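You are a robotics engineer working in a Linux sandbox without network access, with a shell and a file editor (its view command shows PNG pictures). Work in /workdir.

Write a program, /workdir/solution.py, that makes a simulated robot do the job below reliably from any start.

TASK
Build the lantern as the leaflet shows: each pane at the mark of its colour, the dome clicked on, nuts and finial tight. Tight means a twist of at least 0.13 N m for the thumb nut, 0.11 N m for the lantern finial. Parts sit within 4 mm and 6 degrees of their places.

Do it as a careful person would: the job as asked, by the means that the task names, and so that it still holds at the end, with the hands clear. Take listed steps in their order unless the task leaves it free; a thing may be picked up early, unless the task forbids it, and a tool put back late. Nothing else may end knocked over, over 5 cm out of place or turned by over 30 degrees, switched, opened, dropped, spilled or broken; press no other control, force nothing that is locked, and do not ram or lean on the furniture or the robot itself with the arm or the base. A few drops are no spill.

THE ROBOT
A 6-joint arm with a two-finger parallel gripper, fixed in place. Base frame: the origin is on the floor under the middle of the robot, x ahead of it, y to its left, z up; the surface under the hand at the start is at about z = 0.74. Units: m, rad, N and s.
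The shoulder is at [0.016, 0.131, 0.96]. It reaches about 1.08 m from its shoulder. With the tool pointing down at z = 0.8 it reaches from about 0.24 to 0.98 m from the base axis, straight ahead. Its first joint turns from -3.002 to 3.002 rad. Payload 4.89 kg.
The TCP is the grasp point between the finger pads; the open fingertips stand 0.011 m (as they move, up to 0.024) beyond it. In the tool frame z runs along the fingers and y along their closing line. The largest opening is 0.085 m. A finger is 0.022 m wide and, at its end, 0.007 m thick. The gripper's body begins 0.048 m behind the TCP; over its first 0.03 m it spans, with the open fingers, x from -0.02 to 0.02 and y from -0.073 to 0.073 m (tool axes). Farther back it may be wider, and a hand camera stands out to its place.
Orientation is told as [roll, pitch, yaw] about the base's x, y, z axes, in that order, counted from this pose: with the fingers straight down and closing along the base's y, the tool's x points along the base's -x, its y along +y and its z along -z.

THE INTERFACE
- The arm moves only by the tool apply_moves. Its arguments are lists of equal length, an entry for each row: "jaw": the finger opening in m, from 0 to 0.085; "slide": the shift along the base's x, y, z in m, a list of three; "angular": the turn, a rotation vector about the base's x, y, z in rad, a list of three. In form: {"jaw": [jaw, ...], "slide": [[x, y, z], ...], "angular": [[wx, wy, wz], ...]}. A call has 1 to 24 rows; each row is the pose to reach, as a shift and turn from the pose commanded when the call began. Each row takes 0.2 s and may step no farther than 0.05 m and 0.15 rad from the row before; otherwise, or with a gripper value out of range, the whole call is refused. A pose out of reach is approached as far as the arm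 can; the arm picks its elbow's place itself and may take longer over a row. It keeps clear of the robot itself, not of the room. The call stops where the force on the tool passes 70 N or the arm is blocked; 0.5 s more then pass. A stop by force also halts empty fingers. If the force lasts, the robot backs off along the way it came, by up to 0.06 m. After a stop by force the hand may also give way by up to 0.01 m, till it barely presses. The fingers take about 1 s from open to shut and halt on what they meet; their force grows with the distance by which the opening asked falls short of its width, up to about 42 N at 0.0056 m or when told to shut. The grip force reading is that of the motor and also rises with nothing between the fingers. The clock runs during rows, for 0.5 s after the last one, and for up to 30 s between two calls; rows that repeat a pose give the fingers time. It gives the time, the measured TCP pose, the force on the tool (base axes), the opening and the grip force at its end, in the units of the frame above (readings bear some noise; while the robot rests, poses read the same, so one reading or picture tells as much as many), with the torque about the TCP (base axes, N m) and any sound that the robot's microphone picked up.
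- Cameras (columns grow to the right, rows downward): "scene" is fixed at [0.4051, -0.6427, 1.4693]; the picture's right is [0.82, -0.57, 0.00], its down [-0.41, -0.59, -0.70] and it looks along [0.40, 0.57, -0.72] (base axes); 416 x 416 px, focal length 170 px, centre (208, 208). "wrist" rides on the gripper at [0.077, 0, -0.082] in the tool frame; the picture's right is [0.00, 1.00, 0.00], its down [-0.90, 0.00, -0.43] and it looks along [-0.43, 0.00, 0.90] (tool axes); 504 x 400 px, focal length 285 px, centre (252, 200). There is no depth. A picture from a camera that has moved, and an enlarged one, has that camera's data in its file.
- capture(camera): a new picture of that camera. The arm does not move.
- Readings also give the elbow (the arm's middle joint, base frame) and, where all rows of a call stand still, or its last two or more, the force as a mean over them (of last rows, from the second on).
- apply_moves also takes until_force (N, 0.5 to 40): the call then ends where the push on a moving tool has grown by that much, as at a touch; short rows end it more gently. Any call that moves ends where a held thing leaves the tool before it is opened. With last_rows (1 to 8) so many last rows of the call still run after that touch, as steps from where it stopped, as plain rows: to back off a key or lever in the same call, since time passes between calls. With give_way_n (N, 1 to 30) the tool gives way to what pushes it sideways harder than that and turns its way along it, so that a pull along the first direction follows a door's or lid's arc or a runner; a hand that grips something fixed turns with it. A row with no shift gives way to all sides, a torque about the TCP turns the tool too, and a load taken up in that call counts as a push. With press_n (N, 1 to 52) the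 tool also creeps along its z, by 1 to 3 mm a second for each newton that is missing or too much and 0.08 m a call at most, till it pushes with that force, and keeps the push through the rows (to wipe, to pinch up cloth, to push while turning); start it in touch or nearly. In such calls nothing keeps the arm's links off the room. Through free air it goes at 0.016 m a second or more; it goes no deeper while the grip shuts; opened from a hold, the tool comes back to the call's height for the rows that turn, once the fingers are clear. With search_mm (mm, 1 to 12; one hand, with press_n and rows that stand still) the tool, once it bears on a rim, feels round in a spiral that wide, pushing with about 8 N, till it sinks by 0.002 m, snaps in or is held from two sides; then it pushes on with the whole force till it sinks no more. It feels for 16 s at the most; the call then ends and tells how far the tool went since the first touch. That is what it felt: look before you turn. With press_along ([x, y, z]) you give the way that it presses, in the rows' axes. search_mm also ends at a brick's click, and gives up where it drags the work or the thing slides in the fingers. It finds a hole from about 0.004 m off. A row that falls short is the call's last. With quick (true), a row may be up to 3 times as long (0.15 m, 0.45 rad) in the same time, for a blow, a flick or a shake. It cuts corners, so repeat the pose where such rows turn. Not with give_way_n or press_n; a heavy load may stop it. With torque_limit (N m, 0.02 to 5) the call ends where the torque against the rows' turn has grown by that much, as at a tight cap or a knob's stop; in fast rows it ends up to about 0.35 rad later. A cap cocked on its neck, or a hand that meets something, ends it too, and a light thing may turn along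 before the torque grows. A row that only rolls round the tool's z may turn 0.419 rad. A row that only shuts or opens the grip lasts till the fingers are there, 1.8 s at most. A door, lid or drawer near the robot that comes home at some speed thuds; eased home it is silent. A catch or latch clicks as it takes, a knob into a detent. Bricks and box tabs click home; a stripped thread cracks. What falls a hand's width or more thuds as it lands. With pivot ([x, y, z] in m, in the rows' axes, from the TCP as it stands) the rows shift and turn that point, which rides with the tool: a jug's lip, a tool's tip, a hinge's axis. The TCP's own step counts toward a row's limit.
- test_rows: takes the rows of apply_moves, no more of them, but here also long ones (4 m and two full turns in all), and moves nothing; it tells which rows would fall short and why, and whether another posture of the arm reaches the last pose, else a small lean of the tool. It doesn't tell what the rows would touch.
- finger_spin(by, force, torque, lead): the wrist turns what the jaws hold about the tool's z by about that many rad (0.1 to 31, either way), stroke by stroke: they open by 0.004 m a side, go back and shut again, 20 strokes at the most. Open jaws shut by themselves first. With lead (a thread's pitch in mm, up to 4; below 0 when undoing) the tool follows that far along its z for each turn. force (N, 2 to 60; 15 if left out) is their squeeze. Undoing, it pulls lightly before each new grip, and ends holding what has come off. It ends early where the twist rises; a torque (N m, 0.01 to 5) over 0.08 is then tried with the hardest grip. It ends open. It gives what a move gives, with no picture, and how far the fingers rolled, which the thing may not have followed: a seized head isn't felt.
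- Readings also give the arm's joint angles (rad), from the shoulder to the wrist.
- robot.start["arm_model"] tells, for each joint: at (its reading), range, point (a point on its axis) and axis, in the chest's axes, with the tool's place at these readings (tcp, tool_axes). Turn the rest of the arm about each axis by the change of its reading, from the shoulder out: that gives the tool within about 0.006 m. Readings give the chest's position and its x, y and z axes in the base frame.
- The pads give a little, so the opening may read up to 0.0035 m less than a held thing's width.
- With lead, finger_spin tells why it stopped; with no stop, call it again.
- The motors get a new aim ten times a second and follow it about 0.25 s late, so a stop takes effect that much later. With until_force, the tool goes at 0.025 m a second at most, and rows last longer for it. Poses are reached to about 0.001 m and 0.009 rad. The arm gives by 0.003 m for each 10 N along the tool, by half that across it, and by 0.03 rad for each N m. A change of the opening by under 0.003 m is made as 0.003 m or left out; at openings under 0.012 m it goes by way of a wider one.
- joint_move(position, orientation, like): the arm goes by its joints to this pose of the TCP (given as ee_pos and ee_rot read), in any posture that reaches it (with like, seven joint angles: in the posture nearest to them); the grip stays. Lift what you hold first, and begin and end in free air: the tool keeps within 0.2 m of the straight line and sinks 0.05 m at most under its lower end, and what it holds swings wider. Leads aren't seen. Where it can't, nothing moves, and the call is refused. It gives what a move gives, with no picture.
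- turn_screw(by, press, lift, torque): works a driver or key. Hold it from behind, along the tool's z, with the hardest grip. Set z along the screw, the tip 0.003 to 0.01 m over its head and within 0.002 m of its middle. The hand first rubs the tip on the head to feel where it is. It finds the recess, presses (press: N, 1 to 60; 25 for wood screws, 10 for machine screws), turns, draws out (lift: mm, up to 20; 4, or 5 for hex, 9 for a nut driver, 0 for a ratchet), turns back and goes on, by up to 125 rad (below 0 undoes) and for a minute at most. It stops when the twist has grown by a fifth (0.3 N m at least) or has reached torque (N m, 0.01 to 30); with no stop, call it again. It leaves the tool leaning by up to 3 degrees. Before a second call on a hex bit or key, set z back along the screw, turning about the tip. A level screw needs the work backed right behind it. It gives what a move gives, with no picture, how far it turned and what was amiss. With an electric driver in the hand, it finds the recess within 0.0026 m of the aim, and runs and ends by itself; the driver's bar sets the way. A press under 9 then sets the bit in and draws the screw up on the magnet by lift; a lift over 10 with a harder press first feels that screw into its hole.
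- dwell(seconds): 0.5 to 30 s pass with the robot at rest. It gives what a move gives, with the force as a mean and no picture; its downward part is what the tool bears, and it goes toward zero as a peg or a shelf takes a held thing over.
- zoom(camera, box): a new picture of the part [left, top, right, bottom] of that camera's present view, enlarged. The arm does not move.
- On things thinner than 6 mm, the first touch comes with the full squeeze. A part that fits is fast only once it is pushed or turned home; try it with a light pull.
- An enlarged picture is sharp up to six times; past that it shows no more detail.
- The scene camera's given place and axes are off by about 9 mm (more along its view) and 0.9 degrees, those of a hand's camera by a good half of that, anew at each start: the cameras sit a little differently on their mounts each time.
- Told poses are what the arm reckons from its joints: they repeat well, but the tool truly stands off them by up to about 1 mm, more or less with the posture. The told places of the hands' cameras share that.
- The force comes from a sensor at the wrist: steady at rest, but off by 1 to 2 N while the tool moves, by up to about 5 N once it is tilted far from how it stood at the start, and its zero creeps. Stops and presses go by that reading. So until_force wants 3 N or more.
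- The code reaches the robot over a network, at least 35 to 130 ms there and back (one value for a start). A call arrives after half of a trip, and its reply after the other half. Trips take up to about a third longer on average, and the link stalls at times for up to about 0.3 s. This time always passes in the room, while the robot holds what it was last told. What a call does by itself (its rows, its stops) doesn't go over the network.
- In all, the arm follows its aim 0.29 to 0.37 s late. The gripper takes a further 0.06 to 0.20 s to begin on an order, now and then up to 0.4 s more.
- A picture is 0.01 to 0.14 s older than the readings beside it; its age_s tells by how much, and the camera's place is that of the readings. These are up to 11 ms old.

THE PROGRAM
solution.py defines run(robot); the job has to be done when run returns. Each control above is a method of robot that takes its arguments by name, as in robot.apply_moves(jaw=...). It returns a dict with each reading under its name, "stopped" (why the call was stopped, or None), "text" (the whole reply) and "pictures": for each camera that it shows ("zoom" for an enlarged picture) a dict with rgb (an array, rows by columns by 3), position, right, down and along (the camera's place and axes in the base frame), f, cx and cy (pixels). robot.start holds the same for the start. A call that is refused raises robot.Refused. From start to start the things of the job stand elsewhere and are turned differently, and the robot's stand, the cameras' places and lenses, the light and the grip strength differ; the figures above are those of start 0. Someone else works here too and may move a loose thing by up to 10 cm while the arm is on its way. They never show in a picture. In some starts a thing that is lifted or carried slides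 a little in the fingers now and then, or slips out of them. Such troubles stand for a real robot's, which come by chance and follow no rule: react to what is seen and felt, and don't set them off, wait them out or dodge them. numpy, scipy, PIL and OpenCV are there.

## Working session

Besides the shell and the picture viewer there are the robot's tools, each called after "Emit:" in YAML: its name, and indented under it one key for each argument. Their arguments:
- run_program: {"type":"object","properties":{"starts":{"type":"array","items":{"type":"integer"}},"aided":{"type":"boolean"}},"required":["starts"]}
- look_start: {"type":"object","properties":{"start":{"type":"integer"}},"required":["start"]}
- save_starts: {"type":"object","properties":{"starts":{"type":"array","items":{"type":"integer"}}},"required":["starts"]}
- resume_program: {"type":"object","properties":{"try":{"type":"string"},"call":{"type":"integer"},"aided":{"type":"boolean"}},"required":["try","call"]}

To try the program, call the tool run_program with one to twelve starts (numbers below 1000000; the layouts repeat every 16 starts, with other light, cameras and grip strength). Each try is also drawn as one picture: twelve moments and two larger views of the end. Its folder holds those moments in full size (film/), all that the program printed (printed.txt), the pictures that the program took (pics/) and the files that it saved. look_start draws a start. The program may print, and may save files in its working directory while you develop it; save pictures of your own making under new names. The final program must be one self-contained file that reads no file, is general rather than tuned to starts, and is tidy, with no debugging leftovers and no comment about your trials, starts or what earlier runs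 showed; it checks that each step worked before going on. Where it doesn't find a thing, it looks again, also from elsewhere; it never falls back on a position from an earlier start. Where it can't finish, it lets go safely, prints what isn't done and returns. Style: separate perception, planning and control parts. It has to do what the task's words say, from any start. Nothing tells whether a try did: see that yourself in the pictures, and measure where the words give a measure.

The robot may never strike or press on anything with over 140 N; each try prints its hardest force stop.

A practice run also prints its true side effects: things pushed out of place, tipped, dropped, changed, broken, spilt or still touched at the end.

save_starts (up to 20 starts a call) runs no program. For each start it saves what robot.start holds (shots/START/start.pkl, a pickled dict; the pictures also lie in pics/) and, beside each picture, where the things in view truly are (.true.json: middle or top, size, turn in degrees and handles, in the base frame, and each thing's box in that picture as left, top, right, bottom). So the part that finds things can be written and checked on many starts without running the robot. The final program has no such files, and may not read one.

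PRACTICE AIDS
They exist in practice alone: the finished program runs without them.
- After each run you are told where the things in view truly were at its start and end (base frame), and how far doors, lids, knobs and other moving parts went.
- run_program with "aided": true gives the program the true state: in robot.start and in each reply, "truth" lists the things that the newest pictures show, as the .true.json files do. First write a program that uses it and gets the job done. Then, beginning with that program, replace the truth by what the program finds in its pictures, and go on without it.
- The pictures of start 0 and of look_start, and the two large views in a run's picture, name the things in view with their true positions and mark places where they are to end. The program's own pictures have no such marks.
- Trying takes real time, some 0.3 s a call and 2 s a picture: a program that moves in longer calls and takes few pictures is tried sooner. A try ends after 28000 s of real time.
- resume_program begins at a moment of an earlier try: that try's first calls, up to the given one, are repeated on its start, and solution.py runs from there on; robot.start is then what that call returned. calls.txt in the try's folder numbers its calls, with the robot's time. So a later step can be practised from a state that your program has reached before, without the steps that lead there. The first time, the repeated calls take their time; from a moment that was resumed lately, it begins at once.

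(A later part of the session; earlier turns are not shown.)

View /workdir/dev/v.png

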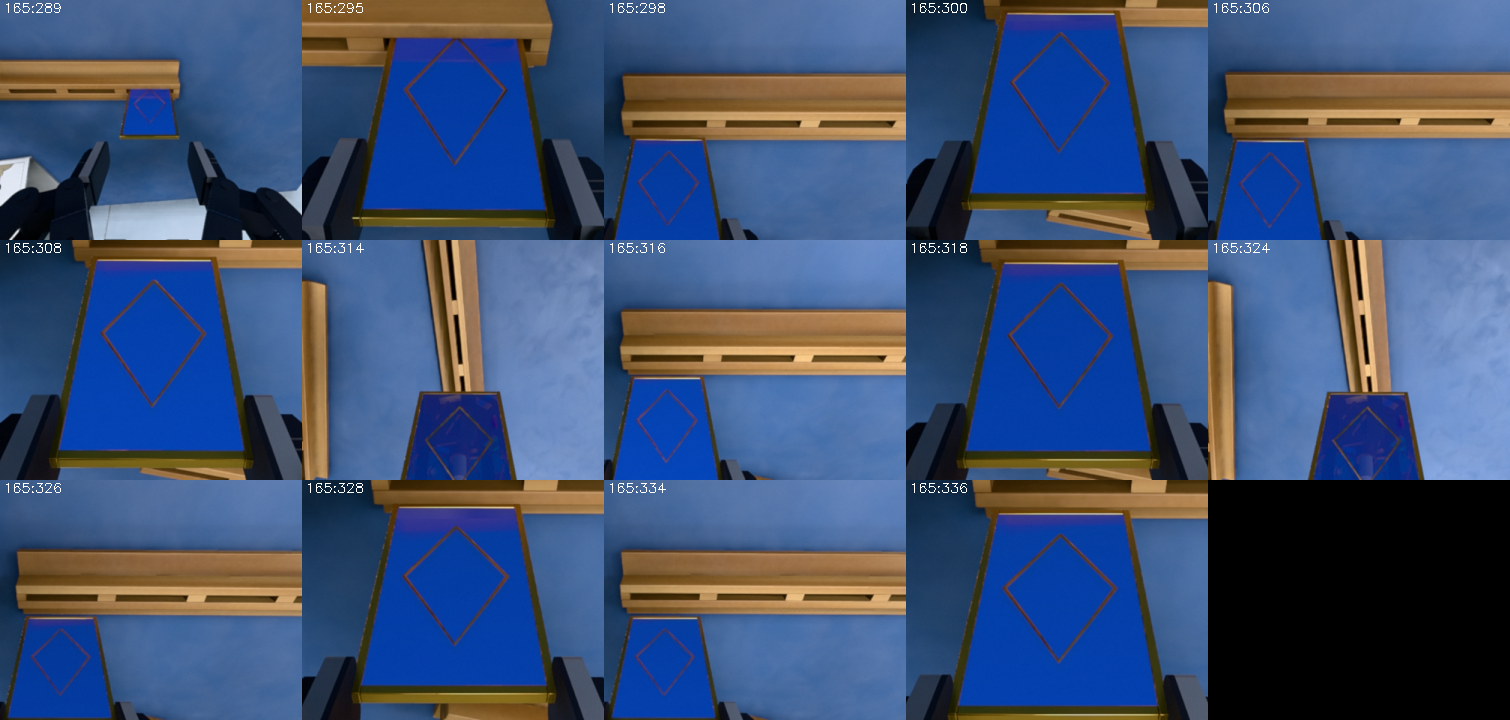

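```bash
cd /workdir && cat src/e_job.py
```

```text
TURNS = np.array([0, 1, -1, 2, -2, 3, -3, 4, -4, 5, -5]) * 0.5
OVERRUN = 7 * MM    # how far below its place a part is lowered if it meets nothing
LEAST_TURN = 15     # a nut that comes tight in fewer radians is cocked on its thread


class Worker:
    """The skills: looking round, fetching things and setting them down."""

    def __init__(self, robot):
        self.robot = robot
        self.camera = Camera()
        self.hand = Hand(robot, self.camera)
        self.kinematics = Kinematics(robot.start)
        self.scene = Scene(NOMINAL_TABLE_HEIGHT)
        self.grasp = None           # how the held part was taken
        self.taken_from = None      # and what carried it before
        self.slid = []              # the things that were slid over the table

    def obstacles(self, *ignore):
        return Obstacles(self.kinematics, self.scene, ignore)

    def body(self):
        scene = self.scene
        if scene.held is None:
            return Body(self.hand.jaw)
        return Body(self.hand.width, transform(scene.hold, thinned(scene.held.shape.surface, 8 * MM)))

    def travel(self, goal):
        self.hand.follow(route(self.obstacles(), self.hand.pose, goal, self.body()),
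                         0.03 if self.scene.held else 0.045)

    def rise(self, height=0.26):
        """Lifts the hand straight up, above the parts on the table."""
        tool = self.hand.pose
        lack = self.scene.height + height - tool[2, 3]
        if lack > 0:
            self.hand.follow([self.kinematics.drawn_in(p, MM) for p in straight(tool, shifted(tool, lack * UP))], 0.03)

    def look(self, points=None):
        view = self.hand.look(points)
        if self.scene.held:
            view.load = [transform(view.tool @ self.scene.hold, solid) for solid in self.scene.held.shape.solids]
        return view

    def survey(self):
        self.hand.set_jaw(0.0)
        outline = table_outline(self.robot.start["pictures"]["scene"], self.scene.height)
        views = []
        for station in survey_poses(self.kinematics, outline, self.scene.height):
            if self.obstacles().least([station], self.body(), 0.02):
                self.travel(station)
                views.append(self.look())
        return views

    def measure_table(self):
        """Finds the table's height by a light touch of the fingertips."""
        hand, scene = self.hand, self.scene
        spot = free_spots(self.kinematics, scene, hand.pose[:3, 3])[0]
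        down = pose(spot + fingertip_depth(0) * UP, tool_axes(self.kinematics.heading(spot)))
        self.travel(shifted(down, 0.3 * UP))
        hand.go(shifted(down, 0.02 * UP))
        if not hand.feel(shifted(down, -0.02 * UP), step=MM):
            raise Trouble("the table is not where it should be")
        scene.height = hand.pose[2, 3] - fingertip_depth(0)
        hand.go(shifted(down, 0.3 * UP))

    def get_bearings(self):
        """Surveys the table, calibrates the hand camera and finds all the parts."""
        scene = self.scene
        views = self.survey()
        self.camera.learn_table_colour(views)
        scene.floor = FloorMap(views, scene.height)
        scene.things = find_leaflet(views, scene.floor)
        self.measure_table()
        cage = find_cage(views, FloorMap(views, scene.height))
        if cage is None:
            raise Trouble("the cage does not show")
        scene.things.append(Thing(CAGE, cage))
        close = []
        for station in calibration_poses(self.kinematics, cage[:3, 3] + FLOOR_HEIGHT * UP):
            if self.obstacles().least([station], self.body(), 0.02):
                self.travel(station)
                close.append(self.look(transform(cage, CAGE.solids[0])))
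        cage = Thing(CAGE, calibrate(self.camera, close, cage))
        scene.floor = FloorMap(views, scene.height)
        studs = [Thing(STUD, at, seat=cage) for at in stud_poses(cage)]
        scene.things = [cage, *studs, *find_leaflet(views, scene.floor)]
        self.take_stock(views)
        scene.floor.bare |= scene.floor.footprint(solids_of(scene.things), 9 * MM)

    def hides_its_place(self):
        """The crown fills the picture's middle and one side; other parts leave the view free."""
        return self.scene.held is not None and self.scene.held.shape is CROWN

    def observe(self, points, distance, directions, subject=()):
        """An enlarged view of the points, from the first of these directions (yaw, lean)
        that is in reach and unhindered; None if there is none."""
        middle = (points.min(axis=0) + points.max(axis=0)) / 2
        obstacles, others, body = self.obstacles(), self.obstacles(*subject), self.body()
        beside = -0.45 * np.sign(self.scene.hold[1, 3]) if self.hides_its_place() else 0.0
        for farther in (1.0, 1.3):
            for yaw, lean in directions:
                station = aimed(middle, farther * distance, yaw, lean, (beside, -0.27))
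                if (obstacles.least([station], body, 0.025)
                        and not others.hides((station @ CAMERA_MOUNT)[:3, 3], [middle])):
                    self.travel(station)
                    return self.look(points)
        return None

    def close_views(self, point):
        """Views of a small place from two sides."""
        heading = self.kinematics.heading(point)
        views = [self.observe(point + disc(40, 0, 50), 0.33,
                              [(heading + side * turn, lean) for lean in (0.15, 0.4, 0.65) for turn in (1.0, 0.4)])
                 for side in (1, -1)]
        return [view for view in views if view]

    def side_views(self, thing):
        """Enlarged views of a thing, one after another from different sides."""
        heading = self.kinematics.heading(thing.position)
        if thing.shape is PANE and thing.seat:
            facing = thing.yaw if np.cos(thing.yaw - heading) > 0 else thing.yaw + np.pi
            sides = [[(facing + turn, lean) for lean in (0.55, 0.7, 0.4)] for turn in (0, 0.4, -0.4, np.pi)]
        else:
            sides = [[(heading + side * turn, lean) for lean in (0.1, 0.4, 0.65) for turn in (1.2, 0.5)]
                     for side in (1, -1)]
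        for directions in sides:
            view = self.observe(surround(thing, 0.012), 0.22 + 1.2 * thing.shape.radius, directions,
                                self.scene.family(thing))
            if view:
                yield view

    def views_around(self, point, radius=0.2, leans=(-0.1, 0.15, 0.4, 0.65), turns=(1.7, 0.8)):
        """Views of the table round a point, from three sides."""
        self.hand.set_jaw(0.0)
        heading = self.kinematics.heading(point)
        sides = [[(heading + side * turn, lean) for lean in leans for turn in turns] for side in (1, 0, -1)]
        views = [self.observe(point + disc(radius / MM, 0, 50), 0.26 + radius, directions, self.scene.things)
                 for directions in sides]
        return [view for view in views if view]

    def all_round_views(self, point, radius=0.08):
        """Views from above and from aslant, so that they show a part however it stands."""
        return self.views_around(point, radius) + self.views_around(point, radius, (0.55, 0.4, 0.7), (1.0, 0.6))

    def read_rack(self, rack):
        """Looks at a rack from the front and notes which panes it holds."""
        scene = self.scene
        away = rack.yaw if level(rack.yaw) @ rack.position > 0 else rack.yaw + np.pi
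        for turns in ((0, -0.3, 0.3), (0.5, -0.5, np.pi)):
            view = self.observe(transform(rack.pose, np.vstack([RACK.vertices, RACK_LOAD])), 0.4,
                                [(away + turn, lean) for lean in (0.55, 0.7, 0.4) for turn in turns],
                                scene.family(rack))
            if view and scene.refit(rack, [view]):
                places = [pocket_pose(rack, index) for index in range(len(RACK_POCKETS))]
                seen = [Thing(PANE, at, pane_colour(view, at), rack) for at in places]
                scene.things = [t for t in scene.things if t.seat is not rack] + [t for t in seen if t.colour]
                return

    # ---------------------------------------------------------------- fetching

    def locate(self, thing, views):
        """Looks in these views for a thing, and for small parts that were knocked off their places.
        Returns the thing's pose, or None."""
        scene = self.scene
        lost = [thing] + [other for other in scene.strays(views) if other is not thing]
        known = [other for other in scene.things if other is not scene.held and other.root not in lost]
        wanted = [other.shape for other in lost if other.shape is not DOME]
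        at = None
        for new in find_things(views, scene.floor, known, wanted, self.close_views):
            old = next(other for other in lost if other.shape is new.shape)
            lost.remove(old)
            if old is thing:
                at = new.pose
            else:
                old.pose = new.pose
                known.append(old)
        if thing.shape is CAGE:
            return find_cage(views, FloorMap(views, scene.height), scene.carried(thing))
        if thing.shape is DOME:
            return find_dome(views, scene.floor, known, self.all_round_views)
        if thing.shape is PANE:
            return find_pane(views, scene.floor, known, thing.colour, self.all_round_views)
        return at

    def search(self, thing):
        """Looks for a thing that is not where it was: nearby first, then all over the table.
        If it is not found it is forgotten."""
        scene = self.scene
        thing = thing.root
        self.rise()
        nearby = self.all_round_views if thing.shape is PANE else self.views_around
        for look_round in (partial(nearby, np.r_[thing.position[:2], scene.height], 0.2), self.survey):
            found = self.locate(thing, look_round())
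            if found is not None:
                if thing.shape in (CAGE, RACK):
                    found = min(spun(found, 2), key=lambda at: apart(at, thing.pose))
                scene.move(thing, found)
                return
        if thing.shape is not CAGE:
            scene.things = [other for other in scene.things if other.root is not thing]
        raise Trouble(f"the {thing} is nowhere to be seen")

    def take_stock(self, views):
        """Finds the parts that are not known yet, and reads the racks."""
        scene = self.scene
        lacking, strays = list(KIT), scene.strays(views)
        scene.things = [thing for thing in scene.things if thing not in strays]
        for thing in scene.things:
            if thing.shape in lacking:
                lacking.remove(thing.shape)
        scene.things += find_things(views, scene.floor, scene.things, lacking, self.close_views)
        if len(scene.all(PANE)) < len(SIDE_COLOURS):
            for rack in scene.all(RACK):
                self.read_rack(rack)

    def sight(self, thing, view, radius):
        """Updates a thing's pose from this view, or else from views of what carries it, or else
        by a search. Returns whether it is about where it was thought to be."""
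        expected = thing.pose
        if (view and self.scene.refit(thing, [view], radius)
                or any(self.scene.refit(thing.root, [other]) for other in self.side_views(thing.root))):
            return apart(expected, thing.pose) < 8 * MM
        self.search(thing)
        return False

    def find_grasp(self, thing, plan):
        """The grasp that plan() gives, if need be once the thing has been made easier to get at."""
        for remedy in (self.reconsider, self.draw_out) * 3:
            grasp = plan()
            if grasp:
                return grasp
            remedy(thing)
        raise Trouble(f"no grasp reaches the {thing}")

    def reach_for(self, thing, plan):
        """Brings the open hand to just short of the grasp that plan() gives, and returns that grasp."""
        for _ in range(4):
            grasp = self.find_grasp(thing, plan)
            self.hand.set_jaw(grasp.opening)
            self.travel(drawn_back(thing.pose @ grasp.tool, grasp.approach))
            if thing.seat:
                there = self.sight(thing.seat, self.look(), 4 * MM)
            else:
                there = self.sight(thing, self.look(surround(thing, 0.012)), 0.012)
            if there:
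                if apart(self.hand.pose, drawn_back(thing.pose @ grasp.tool, grasp.approach)) > 0.012:
                    self.travel(drawn_back(thing.pose @ grasp.tool, grasp.approach))
                return grasp
        raise Trouble(f"the {thing} does not stay put")

    def close_on(self, thing, grasp):
        hand, tool = self.hand, thing.pose @ grasp.tool
        hand.settle(drawn_back(tool, grasp.approach - 0.012))
        if hand.feel(tool, 6.0, 4 * MM):
            raise Trouble(f"the fingers met something on their way to the {thing}")
        hand.settle(tool)
        hand.set_jaw(0.0)
        if not max(grasp.width - 4.5 * MM, 1.5 * MM) < hand.width < grasp.width + 2 * MM:
            raise Trouble(f"the {thing} is not between the fingers")

    def pick_up(self, thing):
        hand, scene = self.hand, self.scene

        def can_set_down(grasp):
            return self.resting_place(thing, inverse(grasp.tool), grasp) is not None

        grasp = self.reach_for(thing, lambda: choose_grasp(self.obstacles(thing), thing, can_set_down))
        self.grasp, self.taken_from, thing.seat = grasp, thing.seat, None
        self.close_on(thing, grasp)
        scene.held, scene.hold = thing, inverse(grasp.tool)
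        self.check_hold(lifted=False)
        hand.go(shifted(hand.pose, lift_of(thing) * UP), 0.012)

    def slide(self, thing, shift):
        """Slides the cage or a rack over the table."""
        hand, scene = self.hand, self.scene
        grasp = self.reach_for(thing, lambda: choose_pinch(self.kinematics, scene, thing, shift))
        self.close_on(thing, grasp)
        before = hand.pose
        hand.feel(shifted(before, shift), 30.0, 3 * MM)
        scene.move(thing, shifted(thing.pose, (hand.pose - before)[:3, 3] * [1, 1, 0]))
        self.slid.append(thing)
        hand.go(shifted(hand.pose, -unit(shift) * MM))
        hand.set_jaw(grasp.opening)
        hand.go(drawn_back(hand.pose, grasp.approach), 0.02)
        self.sight(thing, None, 0.012)

    def reconsider(self, thing):
        """For a thing that no grasp reaches: a pane's rack is slid nearer, once, a pane that lies
        is tried by its other end, and any other thing gets a closer look."""
        rack = thing.seat if thing.shape is PANE else None
        shift = rack_slide(self.kinematics, self.scene, thing) if rack and rack not in self.slid else None
        if shift is not None:
            self.slide(rack, shift)
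        elif thing.shape is PANE and not thing.upright:
            thing.pose = thing.pose @ PANE_END_FOR_END
        else:
            self.sight(thing, None, 0.012)

    def draw_out(self, thing):
        """Rests the fingertips on a small part or pane that is wedged in, and draws it into the open."""
        hand = self.hand
        is_loose = thing.shape in SMALL_PARTS + (PANE,) and not thing.seat
        stroke = choose_stroke(self.obstacles(thing), thing) if is_loose else None
        if stroke is None:
            raise Trouble(f"no grasp reaches the {thing}")
        tool, shift = stroke
        hand.set_jaw(0.0)
        self.travel(shifted(tool, 0.02 * UP))
        hand.settle(shifted(tool, 8 * MM * UP))
        if hand.feel(shifted(tool, -6 * MM * UP), step=0.8 * MM):
            hand.go(shifted(hand.pose, -5 * hand.GIVE * UP))
            hand.feel(shifted(hand.pose, shift), 15.0, 3 * MM)
        hand.go(shifted(hand.pose, 0.03 * UP), 0.012)
        self.search(thing)

    def held_points(self):
        return transform(self.hand.pose @ self.scene.hold, self.scene.held.shape.vertices)

    def is_holding(self):
        return self.scene.held is not None and self.hand.width > 0.5 * self.grasp.width

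    def check_hold(self, lifted=True):
        """Measures how the held part sits in the fingers."""
        scene = self.scene
        if not self.is_holding():
            raise Trouble(f"the {scene.held} slipped out of the fingers")
        if scene.held.shape is not PANE or self.grasp.by_edges:     # seen edge on, a pane tells little
            view = self.look(self.held_points())
            fit = fit_in_hand(view, scene.held.shape, scene.hold, lifted)
            if fit.share > 0.5 and fit.count > 30:
                scene.hold = inverse(view.tool) @ fit.pose

    def fetch(self, thing):
        """Takes a part in the grasp that assembles it, by way of a better place if need be."""
        for _ in range(4):
            if self.scene.held is None:
                self.pick_up(thing)
            if self.grasp.final:
                return
            self.set_down()
        raise Trouble(f"the {thing} cannot be taken from above")

    # ---------------------------------------------------------------- placing

    def resting_place(self, thing, hold, grasp):
        """Where the part, so held, can be set down to be taken anew: (pose, seat), or None."""
        scene, obstacles = self.scene, self.obstacles(thing)
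        if thing.shape is PANE and can_stand_up(thing, grasp):
            pockets = [(pocket_pose(rack, index), rack) for rack in scene.all(RACK)
                       for index in range(len(RACK_POCKETS))]
            for at, rack in sorted(pockets, key=lambda p: abs(self.kinematics.polar(p[0][:3, 3])[0] - 0.6)):
                if scene.is_vacant(rack, at) and self.kinematics.is_near(at[:3, 3]):
                    target = choose_placing(obstacles, spun(at, 2), hold, grasp.opening, 0.07)
                    if target is not None:
                        return target, rack
            return None
        spots = free_spots(self.kinematics, scene, thing.position, thing)
        for spot in islice(filter(partial(is_open_above, obstacles), spots), 12):
            target = choose_rest(obstacles, thing, grasp, hold, spot)
            if target is not None:
                return target, None
        return None

    def set_down(self):
        """Sets the held part down in a free pocket or on a free spot."""
        scene, thing = self.scene, self.scene.held
        place = self.resting_place(thing, scene.hold, self.grasp)
        if place is None:
            raise Trouble(f"there is no room to set the {thing} down")
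        target, rack = place
        if rack:
            target = self.insert(rack, target, RACK_HEIGHT - RACK_FLOOR, 0.012)
        else:
            self.travel(shifted(target, 0.02 * UP) @ inverse(scene.hold))
            self.check_hold()
            self.lower(target, 0.012)
        self.let_go(rack)
        rights_itself = not rack and lean_of(target) < 45 * DEG
        thing.pose = pose(np.r_[target[:2, 3], scene.height]) if rights_itself else target

    def line_up(self, seat, target, rise):
        """Brings the held part to rise above the target, which belongs to seat. Returns the
        target as it is after a last look."""
        scene = self.scene
        local = inverse(seat.pose) @ target

        def above(more=0.0):
            return shifted(seat.pose @ local, (rise + more) * UP) @ inverse(scene.hold)

        for _ in range(4):
            if self.hides_its_place():
                yaw = bearing(-above()[:3, 0])
                view = self.observe(seat.vertices, 0.3, [(yaw + turn, 0.0) for turn in TURNS], scene.things)
            else:
                self.travel(self.kinematics.drawn_in(above(0.012), MM))
                view = self.look(surround(seat, 6 * MM))
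            if self.sight(seat, view, 6 * MM):
                self.travel(above())
                self.check_hold()
                return seat.pose @ local
        raise Trouble(f"the {seat} does not stay put")

    def lower(self, target, rise, force=4.0):
        """Lowers the held part from rise above the target till it rests; returns how high it stays."""
        hand = self.hand
        tool = target @ inverse(self.scene.hold)
        hand.settle(shifted(tool, rise * UP))
        if rise < 0.012 or not hand.feel(shifted(tool, 4 * MM * UP), force + 2, 3 * MM):
            hand.feel(shifted(tool, -OVERRUN * UP), force, 0.8 * MM)
        return hand.pose[2, 3] - tool[2, 3]

    def feel_for_opening(self, target, height):
        """For a held part that bears on a rim at that height: a pane is tried to both sides along the
        pads, any other part in a spiral. Returns how high the part stays."""
        hand, scene, hold = self.hand, self.scene, self.scene.hold
        if scene.held.shape is not PANE:
            hand.press(8, search_mm=4)
            found = (hand.pose @ hold)[:3, 3]
            return self.lower(pose(np.r_[found[:2], target[2, 3]], target[:3, :3]), found[2] - target[2, 3])
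        step = np.array([1.5, 0, 0] if self.grasp.by_edges else [0, 3.5, 0]) * MM
        for count in (1, -1, 2, -2, 3, -3):
            hand.go(shifted(hand.pose, 5 * MM * UP))
            scene.hold = hold @ pose(count * step)
            reached = self.lower(target, height + 5 * MM)
            if reached < height - 8 * MM:
                return reached
        scene.hold = hold
        return height

    def is_held_back(self, lift):
        """Lifts the held part with a light pull; returns whether it is fast."""
        return self.hand.feel(shifted(self.hand.pose, lift * UP), 7.0, 3 * MM)

    def insert(self, seat, target, depth, slack):
        """Lowers the held part into or onto seat, which it meets depth above the target. It is in
        if it comes to rest less than slack above the target, or works the dome's catch. Returns
        the target as last seen."""
        catch = self.hand.catch
        for attempt in range(3):
            target = self.line_up(seat, target, depth + 0.012)
            height = self.lower(target, depth + 5 * MM)
            if attempt == 1 and height > max(slack, depth - 4 * MM):
                height = self.feel_for_opening(target, height)
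            if MM - OVERRUN < height < slack or self.hand.catch != catch:
                return target
            is_fast = self.is_held_back(depth + 0.012 - height) or self.hand.catch != catch
            if is_fast and seat.shape is STUD:      # the thread has taken it
                return target
            if height < 0 or attempt:
                local = inverse(seat.pose) @ target
                self.sight(seat.root, None, 0.012)
                target = seat.pose @ local
        raise Trouble(f"the {self.scene.held} does not go in")

    def release_opening(self):
        return min(self.hand.width + 0.014, self.grasp.opening)

    def let_go(self, seat):
        hand, scene = self.hand, self.scene
        thing = scene.held
        thing.pose, thing.seat, scene.held = hand.pose @ scene.hold, seat, None
        hand.set_jaw(self.release_opening())
        top = (thing.vertices @ -hand.pose[:3, 2]).max() + hand.pose[:3, 3] @ hand.pose[:3, 2]
        hand.go(drawn_back(hand.pose, top + fingertip_depth(hand.jaw) + 0.015), 0.02)

    def place(self, seat, targets, depth, slack=2 * MM):
        """Puts the held part at the best of these equivalent poses."""
        target = choose_placing(self.obstacles(), targets, self.scene.hold, self.release_opening(), depth + 0.012)
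        if target is None:
            raise Trouble(f"the place of the {self.scene.held} is out of reach")
        self.insert(seat, target, depth, slack)

    def click_dome(self):
        """Presses on the dome, or on what it carries; returns whether its catch snapped shut."""
        hand = self.hand
        hand.set_jaw(0.0)
        for force in (30, 35, 40):
            if hand.catch != "snap":
                hand.press(force)
            if hand.catch == "snap":
                return True
            hand.go(shifted(hand.pose, 5 * MM * UP), 2 * MM)
            hand.feel(shifted(hand.pose, -0.01 * UP))
        return False

    def tighten(self, stud, torque):
        """Screws the held part down. One that binds early or never takes is taken off again.
        A thread that takes with a jerk may open the dome's catch, which is then shut anew."""
        hand, part, total = self.hand, self.scene.held, 0.0
        for _ in range(7):
            if hand.catch == "pop" and not self.click_dome():
                self.let_go(stud)
                raise Impasse("the dome has come off its click")
            rolled, is_tight = hand.spin(1, torque)
            total += rolled
            if is_tight and hand.catch != "pop" or not self.is_holding():
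                break
        if not is_tight or total < LEAST_TURN:
            self.unscrew(stud, 1.5 * torque)
            raise Trouble(f"the {part} does not screw down")

    def unscrew(self, stud, torque):
        for _ in range(3):
            self.hand.spin(-1, torque)
            self.hand.set_jaw(0.0)
            if not self.is_held_back(0.015):
                return
        self.let_go(stud)
        raise Impasse("a thread has jammed")

    def confirm(self, thing, place):
        """Looks whether a part that was let go is at its place."""
        scene = self.scene
        thing.pose = place
        if thing.shape is not PANE and scene.shows(thing, self.look(surround(thing, 8 * MM))):
            return
        if not any(scene.shows(thing, view) for view in self.side_views(thing)):
            thing.seat = None
            self.search(thing)
            raise Trouble(f"the {thing} is not at its place")

    # ---------------------------------------------------------------- mishaps

    def find_dropped(self):
        """Finds the part that slipped out: where it was taken from, or else below the hand."""
        scene = self.scene
        thing, left_at = scene.held, self.hand.pose @ scene.hold
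        scene.held = None
        self.rise()
        if np.linalg.norm((left_at[:3, 3] - thing.position)[:2]) < 0.03:
            thing.seat = self.taken_from
            if any(scene.shows(thing, view) for view in self.side_views(thing)):
                return
        thing.pose, thing.seat = pose(np.r_[left_at[:2, 3], scene.height]), None
        self.search(thing)

    def recover(self):
        """Brings the hand back into free air after a mishap. A part that is still held is set down,
        to be taken afresh."""
        if self.scene.held is None:
            if self.hand.jaw == 0 and self.hand.width > 2 * MM:
                self.hand.set_jaw(min(self.hand.width + 0.01, 0.085))
        elif not self.is_holding():
            self.find_dropped()
        elif self.resting_place(self.scene.held, self.scene.hold, self.grasp):
            self.rise()
            self.set_down()
        self.rise()

    def lay_down(self):
        """Lowers the held part onto a free spot, however it is turned, and lets go."""
        hand, points = self.hand, self.held_points()
        spot = free_spots(self.kinematics, self.scene, hand.pose[:3, 3], self.scene.held)[0]
        lowest = np.r_[points.mean(axis=0)[:2], points[:, 2].min()]
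        self.travel(shifted(hand.pose, spot + 0.03 * UP - lowest))
        hand.feel(shifted(hand.pose, -0.05 * UP))
        self.let_go(None)

    def retire(self):
        """Lets go of what is still held and lifts the hand clear, as far as that can be done."""
        def put_away():
            if self.is_holding():
                self.rise()
                self.lay_down()

        for action in (self.recover, put_away, partial(self.rise, 0.42)):
            try:
                action()
            except (Trouble, self.robot.Refused) as error:
                print(f"While clearing away: {error}.")
```

```bash
cd /workdir && cat dev/replay.py; cat dev/trace.py | head -120; grep -n "def fit_in_hand" -A40 src/b_*.py
```

```text
import pickle,sys,time,glob,os
exec(''.join(open('/workdir/src/'+f).read() for f in os.environ.get('SRC','a_common.py a_models.py b_view.py b_find.py c_kin.py c_plan.py d_hand.py').split()))
np.set_printoptions(precision=4,suppress=True,linewidth=170)
def readlog(run):
    out=[];f=open(f'/workdir/runs/{run}/log.pkl','rb')
    while True:
        try: out.append(pickle.load(f))
        except Exception: return out
def getviews(log,cam):
    V=[];w=0.085
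    for n,name,kw,r in log:
        if name=='note': continue
        w=r.get('width',w)
        if name in('capture','zoom') and kw['camera']=='wrist':
            v=View(r['pictures']['zoom' if name=='zoom' else 'wrist'],cam,w);v.n=n;v.name=name;V.append(v)
    return V
def truths(log):
    T={}
    for n,name,kw,r in log:
        if name=='note': continue
        for t in r.get('truth') or []: T[(t['name'],tuple(t['centre']))]=t
    return list(T.values())
def draw(view,edges,sc=1,reach=3,gamma=1.3):
    im=(255*(view.rgb/255.)**(1/gamma)).astype(np.uint8);im=cv2.resize(im,None,fx=sc,fy=sc,interpolation=cv2.INTER_CUBIC)
    for e in edges:
        if e.view is not view or not len(e.points): continue
        px,ok=e.measure(reach);ex=view.project(e.points)
        for p,o,x in zip(px,ok,ex):
            cv2.circle(im,tuple((x*sc-.5).round().astype(int).tolist()),1,(255,255,255) if o else (255,0,255),-1)
            if o and np.linalg.norm(p-x)>1.2: cv2.circle(im,tuple((p*sc-.5).round().astype(int).tolist()),1,(255,0,0),-1)
    return im
def show(ims,cols,name='v'):
    H=max(i.shape[0] for i in ims);W=max(i.shape[1] for i in ims)
    ims=[np.pad(i,((0,H-i.shape[0]),(0,W-i.shape[1]),(0,0))) for i in ims]
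    while len(ims)%cols: ims.append(ims[0]*0)
    cv2.imwrite(f'/workdir/dev/{name}.png',np.vstack([np.hstack(ims[i:i+cols]) for i in range(0,len(ims),cols)])[:,:,::-1])
import gzip
SH={s.name:s for s in (LEAFLET,STUD,CAGE,CROWN,RACK,PANE,HOLDER,CANDLE,NUT,BEAD,FINIAL,DOME)}
def state(run,n=None):
    fs=sorted(glob.glob(f'/workdir/runs/{run}/state_*.pkl'),key=lambda f:int(f.split('_')[-1][:-4]))
    if n is not None: fs=[f for f in fs if int(f.split('_')[-1][:-4])<=n][-1:]
    d=pickle.load(gzip.open(fs[0]));cam=Camera();cam.__dict__.update(d['camera']);sc=Scene(d['height'])
    sc.things=[Thing(SH[n],p,c) for n,p,c,_ in d['things']]
    for t,e in zip(sc.things,d['things']): t.seat=None if e[3] is None else sc.things[e[3]]
    sc.held=None if d['held'] is None else sc.things[d['held']];sc.hold=d['hold']
    sc.floor=FloorMap([],sc.height);sc.floor.__dict__.update(d['floor'])
    return cam,sc
def floorim(floor,things):
    im=np.zeros(floor.bare.shape+(3,),np.uint8);im[floor.bare]=(40,70,130);im[floor.covered]=(200,160,40);im[(floor.shown>0)&~floor.bare&~floor.covered]=80
    for s in [s for f in things for s in f.solids]:
        if len(s): cv2.polylines(im,[cv2.convexHull(floor.cells(s)[:,::-1].astype(np.int32))],True,(255,0,0))
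    c=np.clip(floor.cells(floor.walls),0,len(im)-1);im[c[:,0],c[:,1]]=255
    return im[400:890,250:830][::-1,::-1].copy()
_LOG = open('trace.txt', 'w')
def _p(*a): print(f'[{_N[0]}]', *a, file=_LOG, flush=True)
def _mm(v): return np.round(np.asarray(v) * 1000, 1)
def _d(a, b): return f'{_mm(b[:3,3]-a[:3,3])} r{np.round(np.degrees(rotation_vector(b[:3,:3]@a[:3,:3].T)),1)}'
def _save(w, label):
    import gzip
    _pk.dump(_state(w), gzip.open(f'state_{_N[0]}.pkl', 'wb', 1)); _p(f'--- t={w.hand.reply["time_s"]:.0f} {label}')
_wrap(None, 'persist', before=lambda w, step, *a: _save(w, str([(k, n) for k, (n, f) in enumerate(STEPS) if f is step])))
_wrap(Worker, 'get_bearings', after=lambda r, w: _p('KIT', len(w.scene.things) - 5, 'of 20'))
_wrap(None, 'fit_thing', after=lambda r, views, t, *a: _p('  refit', t, _d(t.pose, r.pose), f'{r.share:.2f} {r.count}'))
_wrap(None, 'fit_in_hand', after=lambda r, v, s, hold, *a: _p('  hold', s.name, _d(hold, inverse(v.tool) @ r.pose), f'{r.share:.2f} {r.count} w{v.opening*1000:.1f}'))
_wrap(None, 'choose_grasp', after=lambda r, o, t, *a: r and (t.colour or t.shape is not PANE) and _p('  grasp', t, t.position.round(3), f'lean {r.lean/DEG:.0f} w {r.width*1000:.0f}'))
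_wrap(Worker, 'lower', after=lambda r, w, *a, **k: _p('  lower', _mm(r), w.hand.force))
def _stop(r, h, *a, **k):
    if r and 'changed by as much' not in r: _p('    stop:', r[:90], h.force)
    if h.heard: _p('    heard', h.heard)
_wrap(Hand, 'call', after=_stop)
_init = Trouble.__init__
def _ti(s, *a): _p('TROUBLE', *a); _init(s, *a)
Trouble.__init__ = _ti
_FIT = open('fits.pkl', 'wb')
def _fit(name, r, view): _pk.dump((_N[0], name, r.pose, dict(view.camera.__dict__)), _FIT); _FIT.flush()
_wrap(None, 'fit_thing', after=lambda r, views, t, *a: _fit(t.shape.name, r, views[0]))
_wrap(None, 'fit_in_hand', after=lambda r, v, s, *a: _fit(s.name, r, v))
def _truth_hold(r, w, **k):
    th = w.scene.held; key = {'candle': 'short candle'}.get(th.shape.name, th.shape.name)
    mid = transform(w.hand.pose @ w.scene.hold, th.shape.height / 2 * UP)
    c = [t for t in _T.get('now', []) if t['name'].endswith(key)]
    if c:
        t = min(c, key=lambda t: np.linalg.norm(t['centre'] - mid))
        _p('     true-held', _mm(w.hand.pose[:3, :3].T @ (t['centre'] - mid)), 'tilt', t['tilt'], 'yaw', round(wrap(t['yaw'] * DEG - bearing((w.hand.pose @ w.scene.hold)[:3, 0]), np.pi / 2) / DEG, 1))
_wrap(Worker, 'check_hold', after=_truth_hold)

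_wrap(Scene, 'shows', after=lambda r, s, t, v: _p('  shows', t, r))
_wrap(Hand, 'spin', after=lambda r, h, *a: _p('  spin', r[1], r[0], h.width, h.reply['stopped'], _mm(h.pose[:3, 3]), h.reply['ft_torque']))
_wrap(Hand, 'press', after=lambda r, h, *a, **k: _p('  press', a, h.catch, _mm(h.pose[:3, 3]), h.force))
Hand.force = property(lambda h: np.array(h.reply.get('mean force', h.reply['ft_force'])))

def _truth_all(r, w, *a):
    for t in w.scene.things:
        if t.shape in (STUD, LEAFLET): continue
        key = {'candle': 'short candle', 'rack': 'pane holder'}.get(t.shape.name, t.shape.name)
        c = [q for q in _T.get('all', {}).values() if q['name'].endswith(key)]
        if c and min(np.linalg.norm((q['centre'] - t.middle)[:2]) for q in c) > 0.006: _p('  WRONG', t, t.middle.round(3))
_wrap(Worker, 'get_bearings', after=_truth_all)
_wrap(Worker, 'search', before=lambda w, t: _p('  SEARCH', t), after=lambda r, w, t: _p('  found', t, t.position.round(3), 'upright', t.upright))
_wrap(None, 'choose_pinch', after=lambda r, k, s, t, shift: _p('  DRAG', t, _mm(shift), r and r.lean / DEG))
_wrap(Worker, 'close_on', after=lambda r, w, t, g: t.shape in (CAGE, RACK) and _p('  post width', w.hand.width))
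_wrap(None, 'choose_stroke', after=lambda r, o, t: _p('  STROKE', t, r and (_mm(r[1]), round(lean_of(r[0] @ pose(axes=FINGERS_DOWN)) / DEG))))
_wrap(Scene, 'strays', after=lambda r, s, v: r and _p('  STRAYS', [str(t) for t in r]))
def _add_leaflet(w, run):
    f, V = open(f'/workdir/runs/{run}/log.pkl', 'rb'), []
    while len(V) < 60:
        try: n, name, kw, r = _pk.load(f)
        except Exception: break
        if name == 'capture' and n < 45: V.append(View(r['pictures']['wrist'], w.camera, 0.0))
        if n > 45: break
    w.scene.things += find_leaflet(V, w.scene.floor)
src/b_find.py:421:def fit_in_hand(view, shape, hold, lifted):
src/b_find.py-422-    """Fits a held part. While it rests its height is known; once lifted it may have
src/b_find.py-423-    slid up or down. The crown, held at its rim, may also have turned any way, and a pane that
src/b_find.py-424-    is held by its edges may have swung."""
src/b_find.py-425-    def edges_at(at):
src/b_find.py-426-        return visible_edges(view, shape, at, fingers)
src/b_find.py-427-
src/b_find.py-428-    def fit_from(start):
src/b_find.py-429-        if shape is CROWN:
src/b_find.py-430-            fits = [fit_edges(edges_at, start @ standing((0, 0, 0), turn * DEG),
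src/b_find.py-431-                              [2 * DEG] * 3 + [2 * MM, 0.6 * MM, 2 * MM], 4 * MM, pads) for turn in (0, -3, 3)]
src/b_find.py-432-            return max(fits, key=lambda fit: fit.count)
src/b_find.py-433-        if shape is PANE:
src/b_find.py-434-            return fit_edges(edges_at, start, (0, 3 * DEG, 0, 3 * MM, 0.3 * MM, 3 * MM), 3 * MM, pads)
src/b_find.py-435-        spread = (0.15 * MM, 0.15 * MM, 2 * MM) if lifted else (1.5 * MM, 0.6 * MM, 0.1 * MM)
src/b_find.py-436-        return fit_edges(edges_at, start, (0, 0.3 * DEG, 0, *spread), 2 * MM, pads)
src/b_find.py-437-
src/b_find.py-438-    fingers = [planes_of(transform(view.tool, solid)) for solid in finger_solids(view.opening)]
src/b_find.py-439-    expected, pads = view.tool @ hold, view.tool @ pose([0, 0, 0.012])
src/b_find.py-440-    best = fit_from(expected)
src/b_find.py-441-    for slide in (0, -5, 5, -10, 10) if lifted else ():
src/b_find.py-442-        start = shifted(expected, slide * MM * UP)
src/b_find.py-443-        nearby = np.arange(-2.5, 2.6, 0.5)[:, None] * MM * UP
src/b_find.py-444-        fit = fit_from(shifted(start, best_shift(edges_at(start), start[:3, 3], nearby, 0.5 * MM)[0]))
src/b_find.py-445-        if fit.share > best.share + 0.05:
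src/b_find.py-446-            best = fit
src/b_find.py-447-    return best
src/b_find.py-448-
src/b_find.py-449-
src/b_find.py-450-class Scene:
src/b_find.py-451-    """What is known of the table and of the things on it."""
src/b_find.py-452-
src/b_find.py-453-    def __init__(self, height):
src/b_find.py-454-        self.height = height
src/b_find.py-455-        self.floor = None
src/b_find.py-456-        self.things = []
src/b_find.py-457-        self.held = None        # the thing in the hand
src/b_find.py-458-        self.hold = None        # and its pose in the tool frame
src/b_find.py-459-
src/b_find.py-460-    @property
src/b_find.py-461-    def cage(self):
```

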